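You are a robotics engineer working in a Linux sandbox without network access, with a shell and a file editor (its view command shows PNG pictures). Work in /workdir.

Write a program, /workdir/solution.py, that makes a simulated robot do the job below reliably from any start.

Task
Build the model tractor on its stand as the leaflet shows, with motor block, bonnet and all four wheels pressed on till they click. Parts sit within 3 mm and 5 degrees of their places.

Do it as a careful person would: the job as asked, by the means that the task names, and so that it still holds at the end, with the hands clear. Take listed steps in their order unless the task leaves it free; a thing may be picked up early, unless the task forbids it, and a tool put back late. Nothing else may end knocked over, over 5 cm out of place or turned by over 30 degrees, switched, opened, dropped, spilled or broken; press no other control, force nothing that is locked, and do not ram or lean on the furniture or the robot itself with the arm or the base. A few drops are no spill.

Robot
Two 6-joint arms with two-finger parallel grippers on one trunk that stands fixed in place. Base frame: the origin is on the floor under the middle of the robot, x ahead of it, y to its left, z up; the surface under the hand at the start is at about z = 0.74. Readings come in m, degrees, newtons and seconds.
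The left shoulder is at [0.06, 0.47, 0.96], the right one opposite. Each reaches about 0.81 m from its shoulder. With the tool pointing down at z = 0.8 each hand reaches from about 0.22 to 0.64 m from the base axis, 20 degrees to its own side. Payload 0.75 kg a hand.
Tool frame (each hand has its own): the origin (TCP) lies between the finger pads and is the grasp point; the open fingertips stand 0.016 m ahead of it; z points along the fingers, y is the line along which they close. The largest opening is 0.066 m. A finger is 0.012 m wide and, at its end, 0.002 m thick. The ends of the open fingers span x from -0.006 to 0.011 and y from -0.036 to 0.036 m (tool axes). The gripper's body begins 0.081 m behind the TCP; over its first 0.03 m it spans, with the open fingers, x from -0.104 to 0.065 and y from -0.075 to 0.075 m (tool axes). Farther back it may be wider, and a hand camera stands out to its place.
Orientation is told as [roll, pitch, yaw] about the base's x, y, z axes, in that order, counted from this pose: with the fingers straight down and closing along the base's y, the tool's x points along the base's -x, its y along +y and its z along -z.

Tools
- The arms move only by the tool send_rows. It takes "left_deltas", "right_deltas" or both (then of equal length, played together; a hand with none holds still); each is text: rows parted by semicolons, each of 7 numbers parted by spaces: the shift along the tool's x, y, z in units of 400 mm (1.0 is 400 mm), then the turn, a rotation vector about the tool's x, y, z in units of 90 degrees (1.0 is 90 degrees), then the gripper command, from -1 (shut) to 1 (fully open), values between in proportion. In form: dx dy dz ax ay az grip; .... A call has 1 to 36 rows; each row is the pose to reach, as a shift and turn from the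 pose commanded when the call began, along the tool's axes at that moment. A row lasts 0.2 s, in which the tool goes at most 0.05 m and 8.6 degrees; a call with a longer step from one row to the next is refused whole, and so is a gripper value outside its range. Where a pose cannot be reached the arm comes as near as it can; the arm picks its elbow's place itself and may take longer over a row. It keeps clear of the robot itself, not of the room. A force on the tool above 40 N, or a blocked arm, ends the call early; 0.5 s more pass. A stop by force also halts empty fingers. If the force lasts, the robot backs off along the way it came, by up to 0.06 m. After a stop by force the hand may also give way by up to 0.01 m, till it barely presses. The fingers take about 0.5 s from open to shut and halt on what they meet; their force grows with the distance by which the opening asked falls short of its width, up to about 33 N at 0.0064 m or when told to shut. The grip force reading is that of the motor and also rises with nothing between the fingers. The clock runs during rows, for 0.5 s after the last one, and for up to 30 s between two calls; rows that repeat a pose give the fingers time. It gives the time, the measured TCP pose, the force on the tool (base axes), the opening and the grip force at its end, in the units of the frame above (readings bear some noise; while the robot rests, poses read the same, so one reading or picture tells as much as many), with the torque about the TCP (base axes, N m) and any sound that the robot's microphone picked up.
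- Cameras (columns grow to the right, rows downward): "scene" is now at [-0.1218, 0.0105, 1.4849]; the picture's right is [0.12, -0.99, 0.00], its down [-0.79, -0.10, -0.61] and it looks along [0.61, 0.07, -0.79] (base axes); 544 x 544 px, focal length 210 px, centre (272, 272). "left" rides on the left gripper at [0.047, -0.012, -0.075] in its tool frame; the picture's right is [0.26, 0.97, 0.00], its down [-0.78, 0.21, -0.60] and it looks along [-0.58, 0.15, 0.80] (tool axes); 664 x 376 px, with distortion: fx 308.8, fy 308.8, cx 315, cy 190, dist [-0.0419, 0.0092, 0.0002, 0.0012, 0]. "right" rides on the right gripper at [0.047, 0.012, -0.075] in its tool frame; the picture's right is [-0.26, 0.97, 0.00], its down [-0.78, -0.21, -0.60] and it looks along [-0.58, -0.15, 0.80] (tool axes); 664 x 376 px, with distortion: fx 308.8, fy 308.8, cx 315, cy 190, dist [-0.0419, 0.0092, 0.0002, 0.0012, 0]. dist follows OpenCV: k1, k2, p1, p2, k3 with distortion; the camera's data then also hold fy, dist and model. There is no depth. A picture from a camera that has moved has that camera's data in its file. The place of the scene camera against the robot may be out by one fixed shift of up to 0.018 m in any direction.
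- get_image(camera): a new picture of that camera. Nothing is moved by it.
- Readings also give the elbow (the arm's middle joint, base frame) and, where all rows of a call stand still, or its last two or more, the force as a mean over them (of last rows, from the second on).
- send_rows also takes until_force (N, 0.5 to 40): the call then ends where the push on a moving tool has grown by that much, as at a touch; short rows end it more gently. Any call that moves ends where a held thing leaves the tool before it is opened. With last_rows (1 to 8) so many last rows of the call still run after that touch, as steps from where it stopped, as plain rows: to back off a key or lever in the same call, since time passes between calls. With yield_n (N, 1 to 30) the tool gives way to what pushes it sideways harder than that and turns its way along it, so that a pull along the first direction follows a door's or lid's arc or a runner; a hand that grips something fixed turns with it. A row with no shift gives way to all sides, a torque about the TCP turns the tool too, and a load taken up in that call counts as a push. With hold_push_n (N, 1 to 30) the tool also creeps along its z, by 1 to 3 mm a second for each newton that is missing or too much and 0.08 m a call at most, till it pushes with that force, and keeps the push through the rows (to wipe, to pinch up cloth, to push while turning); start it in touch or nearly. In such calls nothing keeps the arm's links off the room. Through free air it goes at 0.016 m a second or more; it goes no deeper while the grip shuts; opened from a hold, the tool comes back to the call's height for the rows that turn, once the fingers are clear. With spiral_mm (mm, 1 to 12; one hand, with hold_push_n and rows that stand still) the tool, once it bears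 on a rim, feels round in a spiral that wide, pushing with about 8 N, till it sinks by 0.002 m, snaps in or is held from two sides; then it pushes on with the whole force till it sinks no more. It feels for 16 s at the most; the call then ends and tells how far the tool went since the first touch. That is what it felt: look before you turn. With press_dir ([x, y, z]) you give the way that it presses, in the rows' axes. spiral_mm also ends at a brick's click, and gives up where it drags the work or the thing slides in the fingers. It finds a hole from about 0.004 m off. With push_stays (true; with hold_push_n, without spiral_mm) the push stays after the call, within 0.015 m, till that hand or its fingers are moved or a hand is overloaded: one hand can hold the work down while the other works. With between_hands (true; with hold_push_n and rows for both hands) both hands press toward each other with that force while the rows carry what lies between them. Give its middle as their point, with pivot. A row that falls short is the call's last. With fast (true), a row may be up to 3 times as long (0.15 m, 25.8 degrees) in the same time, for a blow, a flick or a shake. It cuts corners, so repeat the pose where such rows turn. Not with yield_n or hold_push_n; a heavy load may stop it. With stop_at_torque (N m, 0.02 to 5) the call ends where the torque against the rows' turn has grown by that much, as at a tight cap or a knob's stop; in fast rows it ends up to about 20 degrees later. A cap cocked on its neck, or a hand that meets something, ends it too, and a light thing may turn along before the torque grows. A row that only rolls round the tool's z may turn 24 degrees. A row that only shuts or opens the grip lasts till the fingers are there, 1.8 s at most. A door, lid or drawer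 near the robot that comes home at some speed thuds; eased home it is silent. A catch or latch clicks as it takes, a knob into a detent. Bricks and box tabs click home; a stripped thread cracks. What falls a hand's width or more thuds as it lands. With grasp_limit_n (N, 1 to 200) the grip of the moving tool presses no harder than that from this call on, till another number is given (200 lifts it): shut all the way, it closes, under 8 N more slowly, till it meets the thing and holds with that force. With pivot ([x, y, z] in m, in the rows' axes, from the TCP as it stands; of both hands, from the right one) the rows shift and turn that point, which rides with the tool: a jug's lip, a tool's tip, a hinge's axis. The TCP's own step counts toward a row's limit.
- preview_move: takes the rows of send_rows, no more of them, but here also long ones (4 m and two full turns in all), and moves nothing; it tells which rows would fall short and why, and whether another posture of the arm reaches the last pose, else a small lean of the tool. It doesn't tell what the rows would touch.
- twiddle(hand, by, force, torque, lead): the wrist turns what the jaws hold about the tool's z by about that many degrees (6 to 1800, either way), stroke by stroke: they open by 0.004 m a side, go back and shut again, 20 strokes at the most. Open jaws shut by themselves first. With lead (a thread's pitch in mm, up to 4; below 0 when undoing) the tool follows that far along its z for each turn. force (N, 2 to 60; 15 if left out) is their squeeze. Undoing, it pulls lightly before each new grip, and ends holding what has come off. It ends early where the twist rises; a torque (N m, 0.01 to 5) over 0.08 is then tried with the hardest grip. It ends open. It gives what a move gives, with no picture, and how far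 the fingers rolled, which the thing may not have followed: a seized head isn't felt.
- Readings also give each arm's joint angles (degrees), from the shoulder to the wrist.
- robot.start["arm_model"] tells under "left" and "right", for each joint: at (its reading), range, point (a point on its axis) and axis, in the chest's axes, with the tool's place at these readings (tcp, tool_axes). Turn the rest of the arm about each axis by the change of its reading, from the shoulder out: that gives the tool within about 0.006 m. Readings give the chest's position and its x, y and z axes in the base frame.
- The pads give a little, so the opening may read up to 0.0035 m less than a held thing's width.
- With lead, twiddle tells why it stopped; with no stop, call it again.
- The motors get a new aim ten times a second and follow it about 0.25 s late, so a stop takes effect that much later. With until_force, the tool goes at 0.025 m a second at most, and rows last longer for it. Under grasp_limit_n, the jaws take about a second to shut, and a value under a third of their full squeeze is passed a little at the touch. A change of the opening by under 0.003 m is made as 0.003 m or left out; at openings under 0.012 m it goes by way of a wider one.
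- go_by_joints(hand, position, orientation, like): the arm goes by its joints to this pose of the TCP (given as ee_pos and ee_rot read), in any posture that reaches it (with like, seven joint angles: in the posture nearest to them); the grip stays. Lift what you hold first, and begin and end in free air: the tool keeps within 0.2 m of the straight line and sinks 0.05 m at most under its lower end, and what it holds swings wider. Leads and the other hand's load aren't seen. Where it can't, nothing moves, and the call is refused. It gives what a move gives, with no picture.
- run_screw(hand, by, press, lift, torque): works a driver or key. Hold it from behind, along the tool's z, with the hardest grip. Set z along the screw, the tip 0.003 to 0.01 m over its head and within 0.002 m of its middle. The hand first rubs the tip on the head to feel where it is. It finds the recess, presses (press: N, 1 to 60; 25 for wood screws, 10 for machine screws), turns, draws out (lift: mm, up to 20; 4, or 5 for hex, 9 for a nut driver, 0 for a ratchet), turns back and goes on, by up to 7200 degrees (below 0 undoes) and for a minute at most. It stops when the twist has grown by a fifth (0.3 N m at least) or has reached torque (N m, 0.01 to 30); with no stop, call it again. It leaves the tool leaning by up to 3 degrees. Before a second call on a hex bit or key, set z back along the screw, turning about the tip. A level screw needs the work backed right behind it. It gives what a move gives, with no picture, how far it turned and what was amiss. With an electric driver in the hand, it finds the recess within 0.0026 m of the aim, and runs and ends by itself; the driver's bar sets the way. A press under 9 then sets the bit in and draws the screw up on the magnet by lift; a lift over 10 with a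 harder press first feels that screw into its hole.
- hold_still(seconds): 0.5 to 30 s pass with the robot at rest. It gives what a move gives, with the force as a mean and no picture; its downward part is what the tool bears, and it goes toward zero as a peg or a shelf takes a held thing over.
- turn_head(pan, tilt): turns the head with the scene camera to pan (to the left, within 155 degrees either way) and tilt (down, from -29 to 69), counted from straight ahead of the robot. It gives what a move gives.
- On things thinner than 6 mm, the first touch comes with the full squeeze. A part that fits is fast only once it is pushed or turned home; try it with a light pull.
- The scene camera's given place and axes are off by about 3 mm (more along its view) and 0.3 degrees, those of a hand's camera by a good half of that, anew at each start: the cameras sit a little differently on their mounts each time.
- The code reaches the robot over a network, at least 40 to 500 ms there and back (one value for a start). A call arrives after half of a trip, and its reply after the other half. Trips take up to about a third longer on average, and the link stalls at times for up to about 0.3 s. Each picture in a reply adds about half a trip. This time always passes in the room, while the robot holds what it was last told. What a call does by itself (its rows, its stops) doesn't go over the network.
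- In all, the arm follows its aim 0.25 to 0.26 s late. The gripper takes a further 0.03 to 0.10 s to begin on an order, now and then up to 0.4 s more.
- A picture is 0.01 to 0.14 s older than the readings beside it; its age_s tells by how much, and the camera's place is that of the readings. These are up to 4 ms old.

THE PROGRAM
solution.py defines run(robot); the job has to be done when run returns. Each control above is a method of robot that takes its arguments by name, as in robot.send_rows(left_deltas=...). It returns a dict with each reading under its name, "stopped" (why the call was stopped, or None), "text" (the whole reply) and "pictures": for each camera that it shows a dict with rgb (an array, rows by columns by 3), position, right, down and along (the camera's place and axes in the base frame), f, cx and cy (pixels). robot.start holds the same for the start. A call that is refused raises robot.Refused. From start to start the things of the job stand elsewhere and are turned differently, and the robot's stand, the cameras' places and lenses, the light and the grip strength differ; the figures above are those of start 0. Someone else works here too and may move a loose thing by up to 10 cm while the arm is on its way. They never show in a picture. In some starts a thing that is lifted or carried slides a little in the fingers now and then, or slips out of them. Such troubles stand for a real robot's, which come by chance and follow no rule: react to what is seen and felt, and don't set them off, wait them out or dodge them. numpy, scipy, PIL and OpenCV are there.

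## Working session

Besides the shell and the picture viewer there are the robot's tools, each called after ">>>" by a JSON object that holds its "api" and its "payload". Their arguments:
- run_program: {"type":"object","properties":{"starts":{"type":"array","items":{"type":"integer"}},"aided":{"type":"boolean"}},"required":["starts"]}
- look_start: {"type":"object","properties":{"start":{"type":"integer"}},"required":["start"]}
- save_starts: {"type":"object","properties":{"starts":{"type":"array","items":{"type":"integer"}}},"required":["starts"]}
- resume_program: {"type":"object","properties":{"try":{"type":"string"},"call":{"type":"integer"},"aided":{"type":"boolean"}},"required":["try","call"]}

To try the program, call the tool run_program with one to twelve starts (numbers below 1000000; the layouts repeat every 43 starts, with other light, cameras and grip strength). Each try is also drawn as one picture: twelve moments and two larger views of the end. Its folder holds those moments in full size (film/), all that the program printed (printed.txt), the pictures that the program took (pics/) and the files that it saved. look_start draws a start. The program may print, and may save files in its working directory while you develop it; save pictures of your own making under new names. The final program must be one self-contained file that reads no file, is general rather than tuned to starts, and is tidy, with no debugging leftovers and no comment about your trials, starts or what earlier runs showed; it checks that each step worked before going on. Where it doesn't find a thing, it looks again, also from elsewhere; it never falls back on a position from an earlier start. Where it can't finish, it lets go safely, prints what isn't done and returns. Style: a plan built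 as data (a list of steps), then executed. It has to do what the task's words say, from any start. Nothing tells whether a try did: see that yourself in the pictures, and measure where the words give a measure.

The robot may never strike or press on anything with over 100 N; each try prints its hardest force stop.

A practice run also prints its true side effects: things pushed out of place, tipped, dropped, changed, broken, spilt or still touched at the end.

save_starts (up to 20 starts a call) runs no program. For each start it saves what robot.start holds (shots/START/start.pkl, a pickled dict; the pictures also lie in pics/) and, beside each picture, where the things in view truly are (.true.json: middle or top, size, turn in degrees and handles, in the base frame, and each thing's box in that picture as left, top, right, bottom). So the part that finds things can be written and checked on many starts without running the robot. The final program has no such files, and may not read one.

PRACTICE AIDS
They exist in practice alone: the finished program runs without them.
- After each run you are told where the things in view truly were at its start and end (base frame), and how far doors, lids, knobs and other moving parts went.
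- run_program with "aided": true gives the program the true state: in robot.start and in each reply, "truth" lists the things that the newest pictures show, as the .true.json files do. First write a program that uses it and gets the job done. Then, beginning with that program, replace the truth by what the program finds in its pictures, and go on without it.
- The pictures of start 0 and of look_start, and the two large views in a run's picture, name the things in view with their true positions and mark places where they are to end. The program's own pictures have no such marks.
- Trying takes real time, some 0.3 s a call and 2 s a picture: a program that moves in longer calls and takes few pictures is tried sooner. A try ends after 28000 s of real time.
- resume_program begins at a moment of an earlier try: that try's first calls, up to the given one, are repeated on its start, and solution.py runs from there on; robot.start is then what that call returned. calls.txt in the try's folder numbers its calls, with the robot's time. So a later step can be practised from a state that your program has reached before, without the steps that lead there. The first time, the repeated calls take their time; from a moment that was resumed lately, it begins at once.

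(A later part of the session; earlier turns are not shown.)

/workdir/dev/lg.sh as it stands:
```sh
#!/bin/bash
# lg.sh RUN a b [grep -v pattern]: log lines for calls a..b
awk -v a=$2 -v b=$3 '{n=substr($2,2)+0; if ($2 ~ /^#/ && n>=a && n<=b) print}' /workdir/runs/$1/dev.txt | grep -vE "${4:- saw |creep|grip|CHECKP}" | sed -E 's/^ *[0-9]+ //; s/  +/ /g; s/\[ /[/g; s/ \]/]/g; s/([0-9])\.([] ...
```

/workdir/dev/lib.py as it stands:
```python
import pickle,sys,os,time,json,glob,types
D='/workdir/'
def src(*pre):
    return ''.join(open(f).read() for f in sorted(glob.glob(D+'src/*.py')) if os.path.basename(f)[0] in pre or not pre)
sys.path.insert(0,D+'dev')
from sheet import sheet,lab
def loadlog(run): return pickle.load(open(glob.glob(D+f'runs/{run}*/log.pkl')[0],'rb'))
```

```bash
cd /workdir; grep -E "=====|TROUBLE|FAILED" runs/013_start3/dev.txt | cut -c1-120; dev/lg.sh 013_start3 0 260
```

```text
   0 #0 ===== 0 find the chassis and the parts
  90 #55 ===== 1 draw the stand within reach
 162 #78 ===== 2 fit the motor block
 404 #159 TROUBLE fit the motor block: the motor block does not go on
 461 #174 TROUBLE fit the motor block: the motor block is no longer where it was
 517 #189 TROUBLE fit the motor block: the motor block is no longer where it was
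 526 #192 FAILED fit the motor block
 526 #192 ===== 3 fit the grille
 596 #222 ===== 4 fit the dash
 665 #252 ===== 5 fit the bonnet
 819 #317 TROUBLE fit the bonnet: the bonnet does not go on
 991 #380 TROUBLE fit the bonnet: the bonnet does not go on
1031 #393 TROUBLE fit the bonnet: the bonnet is no longer where it was
1037 #396 FAILED fit the bonnet
1037 #396 ===== 6 fit the left rear wheel
1155 #447 TROUBLE fit the left rear wheel: the chassis is not where it was
1215 #477 TROUBLE fit the left rear wheel: the hand was held up on its way
1294 #512 TROUBLE fit the left rear wheel: the hand was held up on its way
1300 #515 FAILED fit the left rear wheel
1300 #515 ===== 7 fit the right rear wheel
1372 #539 TROUBLE fit the right rear wheel: the hand was held up on its way
1373 #540 TROUBLE fit the right rear wheel: there is no free way for the hand
1373 #540 TROUBLE fit the right rear wheel: there is no free way for the hand
1373 #540 FAILED fit the right rear wheel
1373 #540 ===== 8 fit the left front wheel
1388 #541 TROUBLE fit the left front wheel: there is no free way for the hand
1388 #541 TROUBLE fit the left front wheel: there is no free way for the hand
1388 #541 TROUBLE fit the left front wheel: there is no free way for the hand
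1388 #541 FAILED fit the left front wheel
1388 #541 ===== 9 fit the right front wheel
1388 #541 TROUBLE fit the right front wheel: there is no free way for the hand
1388 #541 TROUBLE fit the right front wheel: there is no free way for the hand
1388 #541 TROUBLE fit the right front wheel: there is no free way for the hand
1388 #541 FAILED fit the right front wheel
1388 #541 ===== 10 fit the ballast
1388 #541 TROUBLE fit the ballast: there is no free way for the hand
1388 #541 TROUBLE fit the ballast: there is no free way for the hand
1388 #541 TROUBLE fit the ballast: there is no free way for the hand
1388 #541 FAILED fit the ballast
1388 #541 ===== 11 fit the seat
1388 #541 TROUBLE fit the seat: there is no free way for the hand
1388 #541 TROUBLE fit the seat: there is no free way for the hand
1388 #541 TROUBLE fit the seat: there is no free way for the hand
1388 #541 FAILED fit the seat
1388 #541 ===== 12 fit the left mudguard
1388 #541 TROUBLE fit the left mudguard: there is no free way for the hand
1388 #541 TROUBLE fit the left mudguard: there is no free way for the hand
1388 #541 TROUBLE fit the left mudguard: there is no free way for the hand
1388 #541 FAILED fit the left mudguard
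1388 #541 ===== 13 fit the right mudguard
1388 #541 TROUBLE fit the right mudguard: there is no free way for the hand
1388 #541 TROUBLE fit the right mudguard: there is no free way for the hand
1388 #541 TROUBLE fit the right mudguard: there is no free way for the hand
1388 #541 FAILED fit the right mudguard
1388 #541 ===== 14 fit the roll bar
1388 #541 TROUBLE fit the roll bar: there is no free way for the hand
1388 #541 TROUBLE fit the roll bar: there is no free way for the hand
1388 #541 TROUBLE fit the roll bar: there is no free way for the hand
1388 #541 FAILED fit the roll bar
1388 #541 ===== 15 fit the steering wheel
1388 #541 TROUBLE fit the steering wheel: there is no free way for the hand
1388 #541 TROUBLE fit the steering wheel: there is no free way for the hand
1388 #541 TROUBLE fit the steering wheel: there is no free way for the hand
1388 #541 FAILED fit the steering wheel
1388 #541 ===== 16 fit the air cleaner
1388 #541 TROUBLE fit the air cleaner: there is no free way for the hand
1388 #541 TROUBLE fit the air cleaner: there is no free way for the hand
1388 #541 TROUBLE fit the air cleaner: there is no free way for the hand
1388 #541 FAILED fit the air cleaner
1388 #541 ===== 17 fit the exhaust
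1388 #541 TROUBLE fit the exhaust: there is no free way for the hand
1388 #541 TROUBLE fit the exhaust: there is no free way for the hand
1388 #541 TROUBLE fit the exhaust: there is no free way for the hand
1388 #541 FAILED fit the exhaust
1388 #541 ===== 18 check the whole tractor
#0 ===== 0 find the chassis and the parts
#55 < spot True front wheel@[406 -354 774] tilt89 yaw-179
#55 < survey
#55 ===== 1 draw the stand within reach
#55 stand [539.58 15.2 739.95] -6.25 -> [367 -44.8 739.95] front 295.0
#61 < pick chassis@[540 16 784] tilt0 yaw-6
#78 < refind_chassis
#78 ===== 2 fit the motor block
#83 ways 3348/0.36 3335/0.36 1423/0.32 798/0.15
#88 < inspect True motor block@[599 316 764] tilt90 yaw-132 TRUE[8 -3 -1] tilt90 yaw45
#88 < pick Hold(162 left w30 tcp[600 311 774] z[-0.01 -0.01 -1] x[0.7 0.7 -0] inpart z[-0 -1 -0] y[0 -0 -1] p[3 11 15])
#95 < pick motor block@[598 317 764] tilt90 yaw-133
#97 < stop Hold(157 left w30 tcp[477 180 771] z[-0.01 -0.01 -1] x[-0.2 1 -0] inpart z[0 -1 0] y[-0 -0 -1] p[3 10 15])
#104 < put motor block@[473 184 765] tilt90 yaw-80
#109 ways 4152/0.37 4142/0.37 2094/0.33 1397/0.20
#114 < inspect True motor block@[471 185 764] tilt90 yaw-80 TRUE[7 -4 -1] tilt90 yaw99
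#114 < pick Hold(104 left w58 tcp[466 184 776] z[0.7 0.13 -0.7] x[-0.7 -0.1 -0.7] inpart z[0 -0.7 -0.7] y[-1 -0 0] p[-0 14 23])
#120 < pick motor block@[471 185 764] tilt90 yaw-80
#122 FITTING motor block left z [-0.11 -0.69 -0.71] x [-0.1 -0.7 0.7]
#124 f.watch True [-3.5 0.5 22.6] r[-0.1 1.2 -1] F [0 -1 2] 
#128 f.push 3 2.0 [0.5 -0.3 8.1] r[-0.1 -0.2 -0] F [3 -2 2] 
#129 f.push 3 3.5 [0.7 -0.6 8.4] r[-0.2 -0.5 -0.1] F [0 -1 3] 
#130 f.push 3 5.0 [-0.9 -2.6 8.9] r[-0.1 -0.5 -0.3] F [-1 0 1] 
#130 f.engage False [-0.9 -2.6 8.9] r[-0.1 -0.5 -0.3] F [-1 0 1] 
#132 f.watch True [-3 -1.6 16.6] r[1.4 0.2 -0.5] F [0 0 -7] 
#134 f.witness True [-2.4 -3.5 18.1] r[1.5 -0.3 -0.5] F [3 -4 -6] 
#138 f.push 3 2.0 [-0.8 -0.2 6.7] r[0.1 -0.1 -0.1] F [-2 -2 -2] 
#139 f.push 3 3.5 [-0.3 -0.1 6.6] r[0.3 -0.2 -0.1] F [-2 1 2] 
#140 f.push 3 5.0 [-0.2 -0.5 6.7] r[0.2 -0.2 0.1] F [0 -2 1] 
#140 f.engage False [-0.2 -0.5 6.7] r[0.2 -0.2 0.1] F [0 -2 1] 
#142 f.watch True [-1.8 1.6 17.1] r[1.1 0.6 0] F [0 -1 -8] 
#144 f.witness True [-1.1 0.6 18.2] r[1.3 0.4 -0] F [1 -1 -6] 
#148 f.push 3 2.0 [0.7 0.4 7.4] r[-0 -0.1 0.1] F [-1 -0 -2] 
#149 f.push 3 3.5 [0.6 -0.4 7.5] r[0.1 -0.2 0.3] F [3 -4 -2] 
#150 f.push 3 5.0 [0.9 -0.4 8.7] r[-0.2 -0.1 0.2] F [1 -1 -0] 
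#150 f.engage False [0.9 -0.4 8.7] r[-0.2 -0.1 0.2] F [1 -1 -0] 
#151 < stop Hold(172 left w58 tcp[474 188 775] z[-0.23 -0.64 -0.73] x[0.3 0.7 -0.7] inpart z[-0 -0.7 -0.7] y[-1 0 0] p[-0 14 24])
#159 < put motor block@[474 181 767] tilt90 yaw160
#159 TROUBLE fit the motor block: the motor block does not go on
#162 < refind_chassis
#167 ways 4175/0.41 4127/0.40 1849/0.35 1106/0.19
#172 < inspect True motor block@[471 183 764] tilt91 yaw160 TRUE[8 -4 -1] tilt90 yaw-17
#172 < pick Hold(113 left w58 tcp[473 188 776] z[-0.25 -0.67 -0.7] x[0.2 0.7 -0.7] inpart z[-0 -0.7 -0.7] y[-1 0 -0] p[0 14 23])
#174 NOT SEEN left motor block
#174 TROUBLE fit the motor block: the motor block is no longer where it was
#177 < refind_chassis
#182 ways 3452/0.33 3443/0.33 1331/0.26 721/0.13
#187 < inspect True motor block@[471 183 764] tilt91 yaw160 TRUE[8 -4 -1] tilt90 yaw-17
#187 < pick Hold(113 left w58 tcp[473 188 775] z[-0.25 -0.67 -0.7] x[0.2 0.7 -0.7] inpart z[-0 -0.7 -0.7] y[-1 0 -0] p[0 14 23])
#189 NOT SEEN left motor block
#189 TROUBLE fit the motor block: the motor block is no longer where it was
#192 < refind_chassis
#192 FAILED fit the motor block
#192 ===== 3 fit the grille
#197 ways 1152/0.34 1144/0.34 711/0.18 667/0.18
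#202 < inspect True grille@[392 116 764] tilt2 yaw-21 TRUE[5 -4 0] tilt0 yaw-23
#202 < pick Hold(33 left w16 tcp[394 124 782] z[-0.21 -0.45 -0.87] x[-0.3 -0.8 0.5] inpart z[0 -0.5 -0.9] y[-1 0 0] p[0 8 32])
#208 < pick grille@[394 114 763] tilt2 yaw-22
#210 FITTING grille left z [-0.07 -0.51 -0.86] x [-0.1 -0.8 0.5]
#212 f.watch True [-1.3 2.7 21.2] r[0.4 0.6 0] F [-5 5 0] 
#215 f.engage True [-0.8 0 1.7] r[0 -0 0] F [-8 9 2] 
#217 f.push 4 1.0 [-0.5 -0.3 -0.8] r[0 -0 -0.1] F [-0 1 8] 
#219 f.watch True [-1 -0.2 -0.7] r[0.4 0.3 -0.1] F [-6 9 4] 
#219 f.slide_on True [-1 -0.2 -0.7] r[0.4 0.3 -0.1] F [-6 9 4] 
#222 < sits True grille@[410 -67 820] tilt2 yaw-9 TRUE[5 -4 1] tilt1 yaw-9
#222 ===== 4 fit the dash
#227 ways 3195/0.37 3153/0.36 1727/0.28 1553/0.25
#232 < inspect True dash@[549 239 771] tilt1 yaw-28 TRUE[8 -3 -0] tilt0 yaw-29
#232 < pick Hold(8 left w30 tcp[551 239 780] z[0.22 -0.13 -0.97] x[-0.9 0.5 -0.3] inpart z[0.3 -0 -1] y[-0 1 -0] p[-0 -0 31])
#238 < pick dash@[550 241 771] tilt1 yaw-28
#240 FITTING dash left z [0.26 -0.04 -0.97] x [-1 0.1 -0.3]
#242 f.watch True [-1.2 -0.5 22.7] r[0.1 -0.2 -0.3] F [-5 14 -1] 
#245 f.engage True [1.6 0.2 4.5] r[-0.3 -0.1 -0.2] F [-4 10 2] 
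#247 f.push 4 1.0 [1.5 0.2 -2] r[-0.1 0.3 -0.3] F [0 -4 7] 
#249 f.watch True [0.7 0.3 -0.8] r[-0.2 0.7 -0.5] F [-1 1 4] 
#249 f.slide_on True [0.7 0.3 -0.8] r[-0.2 0.7 -0.5] F [-1 1 4] 
#252 < sits True dash@[324 -55 841] tilt1 yaw-9 TRUE[7 -3 -1] tilt1 yaw-9
#252 ===== 5 fit the bonnet
#257 ways 6752/0.35 6732/0.34 5840/0.30 4121/0.31
```

```bash
cd /workdir; cat src/c1_models.py
```

```text
# ---------------------------------------------------------------- the kit
# The tractor's axes: x to its front, y to its left, z up from the table under the middle of the stand.
# Each part has its origin on its socket face and goes on along its own -z.

SIDES = (1, -1)


def slab(x0, x1, half_width, z0, z1, colour, radius=0.0):
    return box(x0, x1, -half_width, half_width, z0, z1, colour, radius)


def socket(x, y, radius=2.7):
    return spot((x, y, 0), -Z, radius, 'black', 10)


def tube(points, radius, colour):
    return [rod(a, b, radius, colour) for a, b in zip(points, points[1:])]


def chassis():
    solids = [slab(-105.0, 105.0, 62.0, 0, 8.0, 'blue', 0.4), slab(-9, 75.9, 12.9, 52.8, 66.0, 'frame', 1),
              slab(73, 96.5, 12.0, 48.6, 56.0, 'frame', 0.8), slab(-93.3, -8.7, 15.2, 52.1, 80.2, 'frame', 2.8),
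              slab(-105.4, -93, 4.8, 56.0, 59.0, 'black', 0.5), slab(54.3, 62.3, 33.0, 44.0, 52.0, 'frame', 0.8),
              peg(5.0, 0, 66), peg(41.0, 0, 66, 4.0), peg(-54.6, 0, 80), peg(-66.6, 0, 80)]
    for x in (-61.0, 26.0):
        solids += [lathe((x, 0, 8), Z, [(0, 11.3), (4.8, 6.0)], 'steel', 20), rod((x, 0, 12), (x, 0, 53), 5.8, 'steel')]
    for side in SIDES:
        out = side * Y
        solids += [box(-75.0, -47.0, side * 13, side * 34.7, 74.3, 80.2, 'frame', 0.8),
                   box(-32.8, -8.4, side * 15, side * 32.5, 57.5, 59.9, 'black', 0.4),
                   lathe((-61, 0, 66), out, [(15, 10.7), (35.0, 8.0)], 'frame', 18),
                   lathe((-61, 0, 66), out, [(35, 6.0), (37.6, 6.0)], 'steel', 18),
                   lathe((58.3, 0, 48), out, [(32, 5.9), (35.0, 5.9)], 'steel', 18),
                   peg(-61, side * 38.0, 66, 3, 16.5, out), peg(58.3, side * 36.0, 48, 3, 9.6, out)]
        solids += [peg(x, side * y, z) for x, y, z in ((64.3, 7.1, 66), (87.7, 6.6, 56), (-20.0, 6.8, 80),
                                                       (-86.3, 9.1, 80), (-69.1, 27.3, 80), (-53.0, 27.3, 80))]
    return solids


def motor():
    solids = [slab(-28.8, 28.8, 11.9, 0, 22.0, 'grey', 1.2), slab(-26.6, 26.6, 9.7, 20, 30.0, 'grey', 1.2),
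              peg(15.0, 0, 30, 3.0), peg(-15.0, 0, 30, 2.0), socket(18, 0, 4.1), socket(-18, 0),
              rod((-20.8, 11.8, 19.1), (20.8, 11.8, 19.1), 2.1, 'copper'),
              rod((-23.7, 11.2, 7.0), (-8.0, 11.2, 7.0), 3.0, 'black'), rod((15.9, 11.3, 3.1), (15.9, 11.3, 12.4), 2.7, 'cream')]
    return solids + [rod((x, 11.8, 19), (x, 11.8, 25.2), 1.5, 'copper') for x in np.linspace(-19.3, 19.3, 4)]


def grille():
    solids = [slab(-7.7, 7.7, 15.0, 0, 30.0, 'cream', 1.2), slab(7.5, 8.6, 11.8, 3.2, 27.2, 'bars')]
    for side in SIDES:
        solids += [lathe((0, side * 18.2, 21.0), X, [(2.2, 0.7), (5.4, 3.3), (8.1, 3.6)], 'black'), socket(0, side * 7.1)]
    return solids


COLUMN = shift(-4.9, 0, 30) @ turn(Y, -24.2) @ shift(z=6.1)


def dash():
    column = [lathe((0, 0, 0), Z, [(-8, 4.1), (0, 4.1)], 'black'), peg(0, 0, 0)]
    return [slab(-9.9, 9.9, 14.9, 0, 30.0, 'teal', 1.8), slab(-10.3, -9.9, 11.9, 17.2, 26.8, 'bars'),
            lathe((4.6, -8.7, 30), Z, [(0, 2.0), (1.6, 2.0)], 'steel'), socket(0, 6.8), socket(0, -6.8),
            *(solid.at(COLUMN) for solid in column)]


def bonnet():
    def section(x, half_width, height, radius):
        shoulder = [(x, half_width - radius + radius * np.cos(t), height - radius + radius * np.sin(t))
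                    for t in np.radians([0, 30, 60, 90])]
        half = [(x, half_width, 0)] + shoulder
        return half + [(x, -y, z) for x, y, z in half[::-1]]

    sections = [section(-40.5, 16.0, 14.0, 5.6), section(34.0, 16.0, 14.0, 5.6), section(37.3, 15.5, 13.2, 5.6),
                section(39.7, 14.2, 11.0, 4.5), section(40.5, 12.4, 8.0, 2.8)]
    stripes = [box(-36.0, 32.0, side * 15.9, side * 16.4, 3.0, 5.5, 'cream') for side in SIDES]
    return [Solid(np.array(sections, float), 'teal'), peg(-16.3, -4.6, 14), peg(18.7, 4.6, 14),
            socket(6.5, 0, 3.2), socket(-23.5, 0, 2.2), *stripes]


def wheel(radius, width, rim, bevel):
    tread = [(0, radius - bevel), (bevel, radius), (width - bevel, radius), (width, radius - bevel)]
    return [lathe((0, 0, 0), Z, tread, 'black', 36), spot((0, 0, 0), -Z, rim, 'cream', 28),
            spot((0, 0, width), Z, rim, 'cream', 28), spot((0, 0, -0.2), -Z, 3.1, 'black')]


def rear_wheel():
    return wheel(41.8, 21.0, 27.0, 4.0)


def front_wheel():
    return wheel(23.9, 13.0, 15.5, 2.6)


def ballast():
    plates = [box(-8.9, 8.9, y - 2.3, y + 2.3, 0, 17.8, 'yellow', 0.6) for y in np.linspace(-14.7, 14.7, 6)]
    return plates + [slab(-8.2, 8.2, 16, 0, 16.2, 'yellow'), socket(0, 6.6), socket(0, -6.6)]


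def seat():
    back = slab(-2.5, 2.5, 13.8, 0, 17.0, 'brown', 1.9).at(shift(-12.3, 0, 18.0) @ turn(Y, -2.6))
    return [slab(-11.4, 11.4, 7.9, 0, 12.5, 'black', 0.8), slab(-13.1, 13.2, 15.0, 12.5, 18.6, 'brown', 2.5), back]


def mudguard():
    outer, inner = ([(r * np.sin(t), r * np.cos(t) - 13.8) for t in np.radians(np.linspace(-35.5, 35.5, 9))]
                    for r in (48.2, 46.6))
    roof = [prism([inner[i], outer[i], outer[i + 1], inner[i + 1]], 7.1, 24.6, 'teal') for i in range(8)]
    return [box(-13.9, 13.9, -7.1, 7.1, 0, 14.6, 'teal', 1), prism(inner + [(12.5, 0), (-12.5, 0)], 7.1, 8.9, 'teal'),
            lathe((0, 15.7, 34.4), Z, [(0, 1.9), (1.6, 1.9)], 'orange'), socket(8, 0), socket(-8, 0), *roof]


def roll_bar():
    half = [(16.1, 10), (16.1, 34.0), (21.6, 46.5), (21.6, 70.8), (19.8, 75.2), (15.4, 77.0)]
    points = [(0, y, z) for y, z in half] + [(0, -y, z) for y, z in half[::-1]]
    return [slab(-5.0, 5.0, 19.1, 0, 10.8, 'black', 0.6), *tube(points, 2.8, 'black')]


def steering_wheel():
    rim = [(14.7 * np.cos(t), 14.7 * np.sin(t), 15.4) for t in np.linspace(0, 2 * np.pi, 19)]
    return [lathe((0, 0, 0), Z, [(0, 4.9), (11.7, 4.9)], 'black', 16), *tube(rim, 1.5, 'black')]


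def air_cleaner():
    return [lathe((0, 0, 0), Z, [(0, 5.8), (15.2, 5.8)], 'red', 18), socket(0, 0),
            lathe((0, 0, 0), Z, [(15.1, 7.9), (20.4, 7.9), (21.4, 5.5), (22.0, 2)], 'red', 18)]


def exhaust():
    return [lathe((0, 0, 0), Z, [(0, 6.1), (27.4, 6.1), (30.9, 2.5)], 'pipe', 16),
            lathe((0, 0, 0), Z, [(30.9, 2.5), (47.6, 2.5)], 'pipe'), socket(0, 0)]


def fingers(gap):
    """Both fingers in the tool's axes."""
    tip, middle, root = ([(x0, inner, z), (x1, inner, z), (x1, outer, z), (x0, outer, z)] for z, x0, x1, inner, outer in
                         ((16.4, -2.0, 8.0, 0, 1.7), (-30, -18.5, 17.6, 4.5, 21.3), (-70, -33.0, 26.1, 8.3, 34.5)))
    finger = [Solid(np.array([tip, middle]), 'black'), Solid(np.array([middle, root]), 'black'),
              lathe((15.2, 6, -53.2), Y, [(0, 13.3), (18.9, 13.3)], 'black', 16)]
    return [solid.at(np.diag([1, side, 1, 1]) @ shift(y=gap / 2)) for side in SIDES for solid in finger]


def hand(gap):
    """Fingers, rail, camera, motor housing and wrist."""
    return fingers(gap) + [slab(-36, 36, 78, -135, -70, 'black'), slab(25, 68, 28, -92, -60, 'black'),
                           slab(-108, -30, 35, -160, -81, 'black'), slab(-38, 38, 38, -240, -130, 'black')]
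```

```bash
cd /workdir; grep -E "inspect True motor" runs/013_start*/dev.txt | cut -c1-170; export OMP_NUM_THREADS=1 OPENBLAS_NUM_THREADS=1; python3 dev/ov.py 013_start3 '[124,132,134,142,144,174]' 2 1600
```

```text
runs/013_start2/dev.txt: 215 #88 < inspect True motor block@[602. 287. 764.] tilt90 yaw-169 TRUE[-5.  3. -1.] tilt90 yaw-28 cpu8.1
runs/013_start2/dev.txt: 292 #114 < inspect True motor block@[515. 175. 763.] tilt91 yaw-160 TRUE[-4.  1. -0.] tilt90 yaw22 cpu8.9
runs/013_start2/dev.txt: 365 #140 < inspect True motor block@[513. 174. 763.] tilt90 yaw-160 TRUE[-4.  2. -0.] tilt90 yaw22 cpu8.6
runs/013_start2/dev.txt: 438 #166 < inspect True motor block@[516. 172. 763.] tilt90 yaw-160 TRUE[-5.  2. -0.] tilt90 yaw22 cpu8.3
runs/013_start2/dev.txt: 530 #195 < inspect True motor block@[474. 398. 759.] tilt1 yaw40 TRUE[-7.  1. -0.] tilt0 yaw41 cpu8.3
runs/013_start3/dev.txt: 194 #88 < inspect True motor block@[599. 316. 764.] tilt90 yaw-132 TRUE[ 8. -3. -1.] tilt90 yaw45 cpu7.8
runs/013_start3/dev.txt: 263 #114 < inspect True motor block@[471. 185. 764.] tilt90 yaw-80 TRUE[ 7. -4. -1.] tilt90 yaw99 cpu8.4
runs/013_start3/dev.txt: 446 #172 < inspect True motor block@[471. 183. 764.] tilt91 yaw160 TRUE[ 8. -4. -1.] tilt90 yaw-17 cpu8.7
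runs/013_start3/dev.txt: 503 #187 < inspect True motor block@[471. 183. 764.] tilt91 yaw160 TRUE[ 8. -4. -1.] tilt90 yaw-17 cpu8.6
runs/013_start4/dev.txt: 209 #87 < inspect True motor block@[603. 325. 763.] tilt90 yaw-167 TRUE[-1.  0. -0.] tilt90 yaw9 cpu8.0
runs/013_start4/dev.txt: 279 #112 < inspect True motor block@[439. 259. 763.] tilt91 yaw-100 TRUE[-1.  1. -0.] tilt90 yaw81 cpu8.3
runs/013_start4/dev.txt: 359 #137 < inspect True motor block@[443. 257. 768.] tilt1 yaw39 TRUE[-1.  1. -0.] tilt0 yaw39 cpu8.8
runs/013_start9/dev.txt: 200 #84 < inspect True motor block@[675. 215. 754.] tilt90 yaw-89 TRUE[ 2. -3. -0.] tilt90 yaw89 cpu8.2
runs/013_start9/dev.txt: 277 #108 < inspect True motor block@[496. 188. 768.] tilt1 yaw121 TRUE[ 3. -1. -0.] tilt0 yaw120 cpu8.8
```

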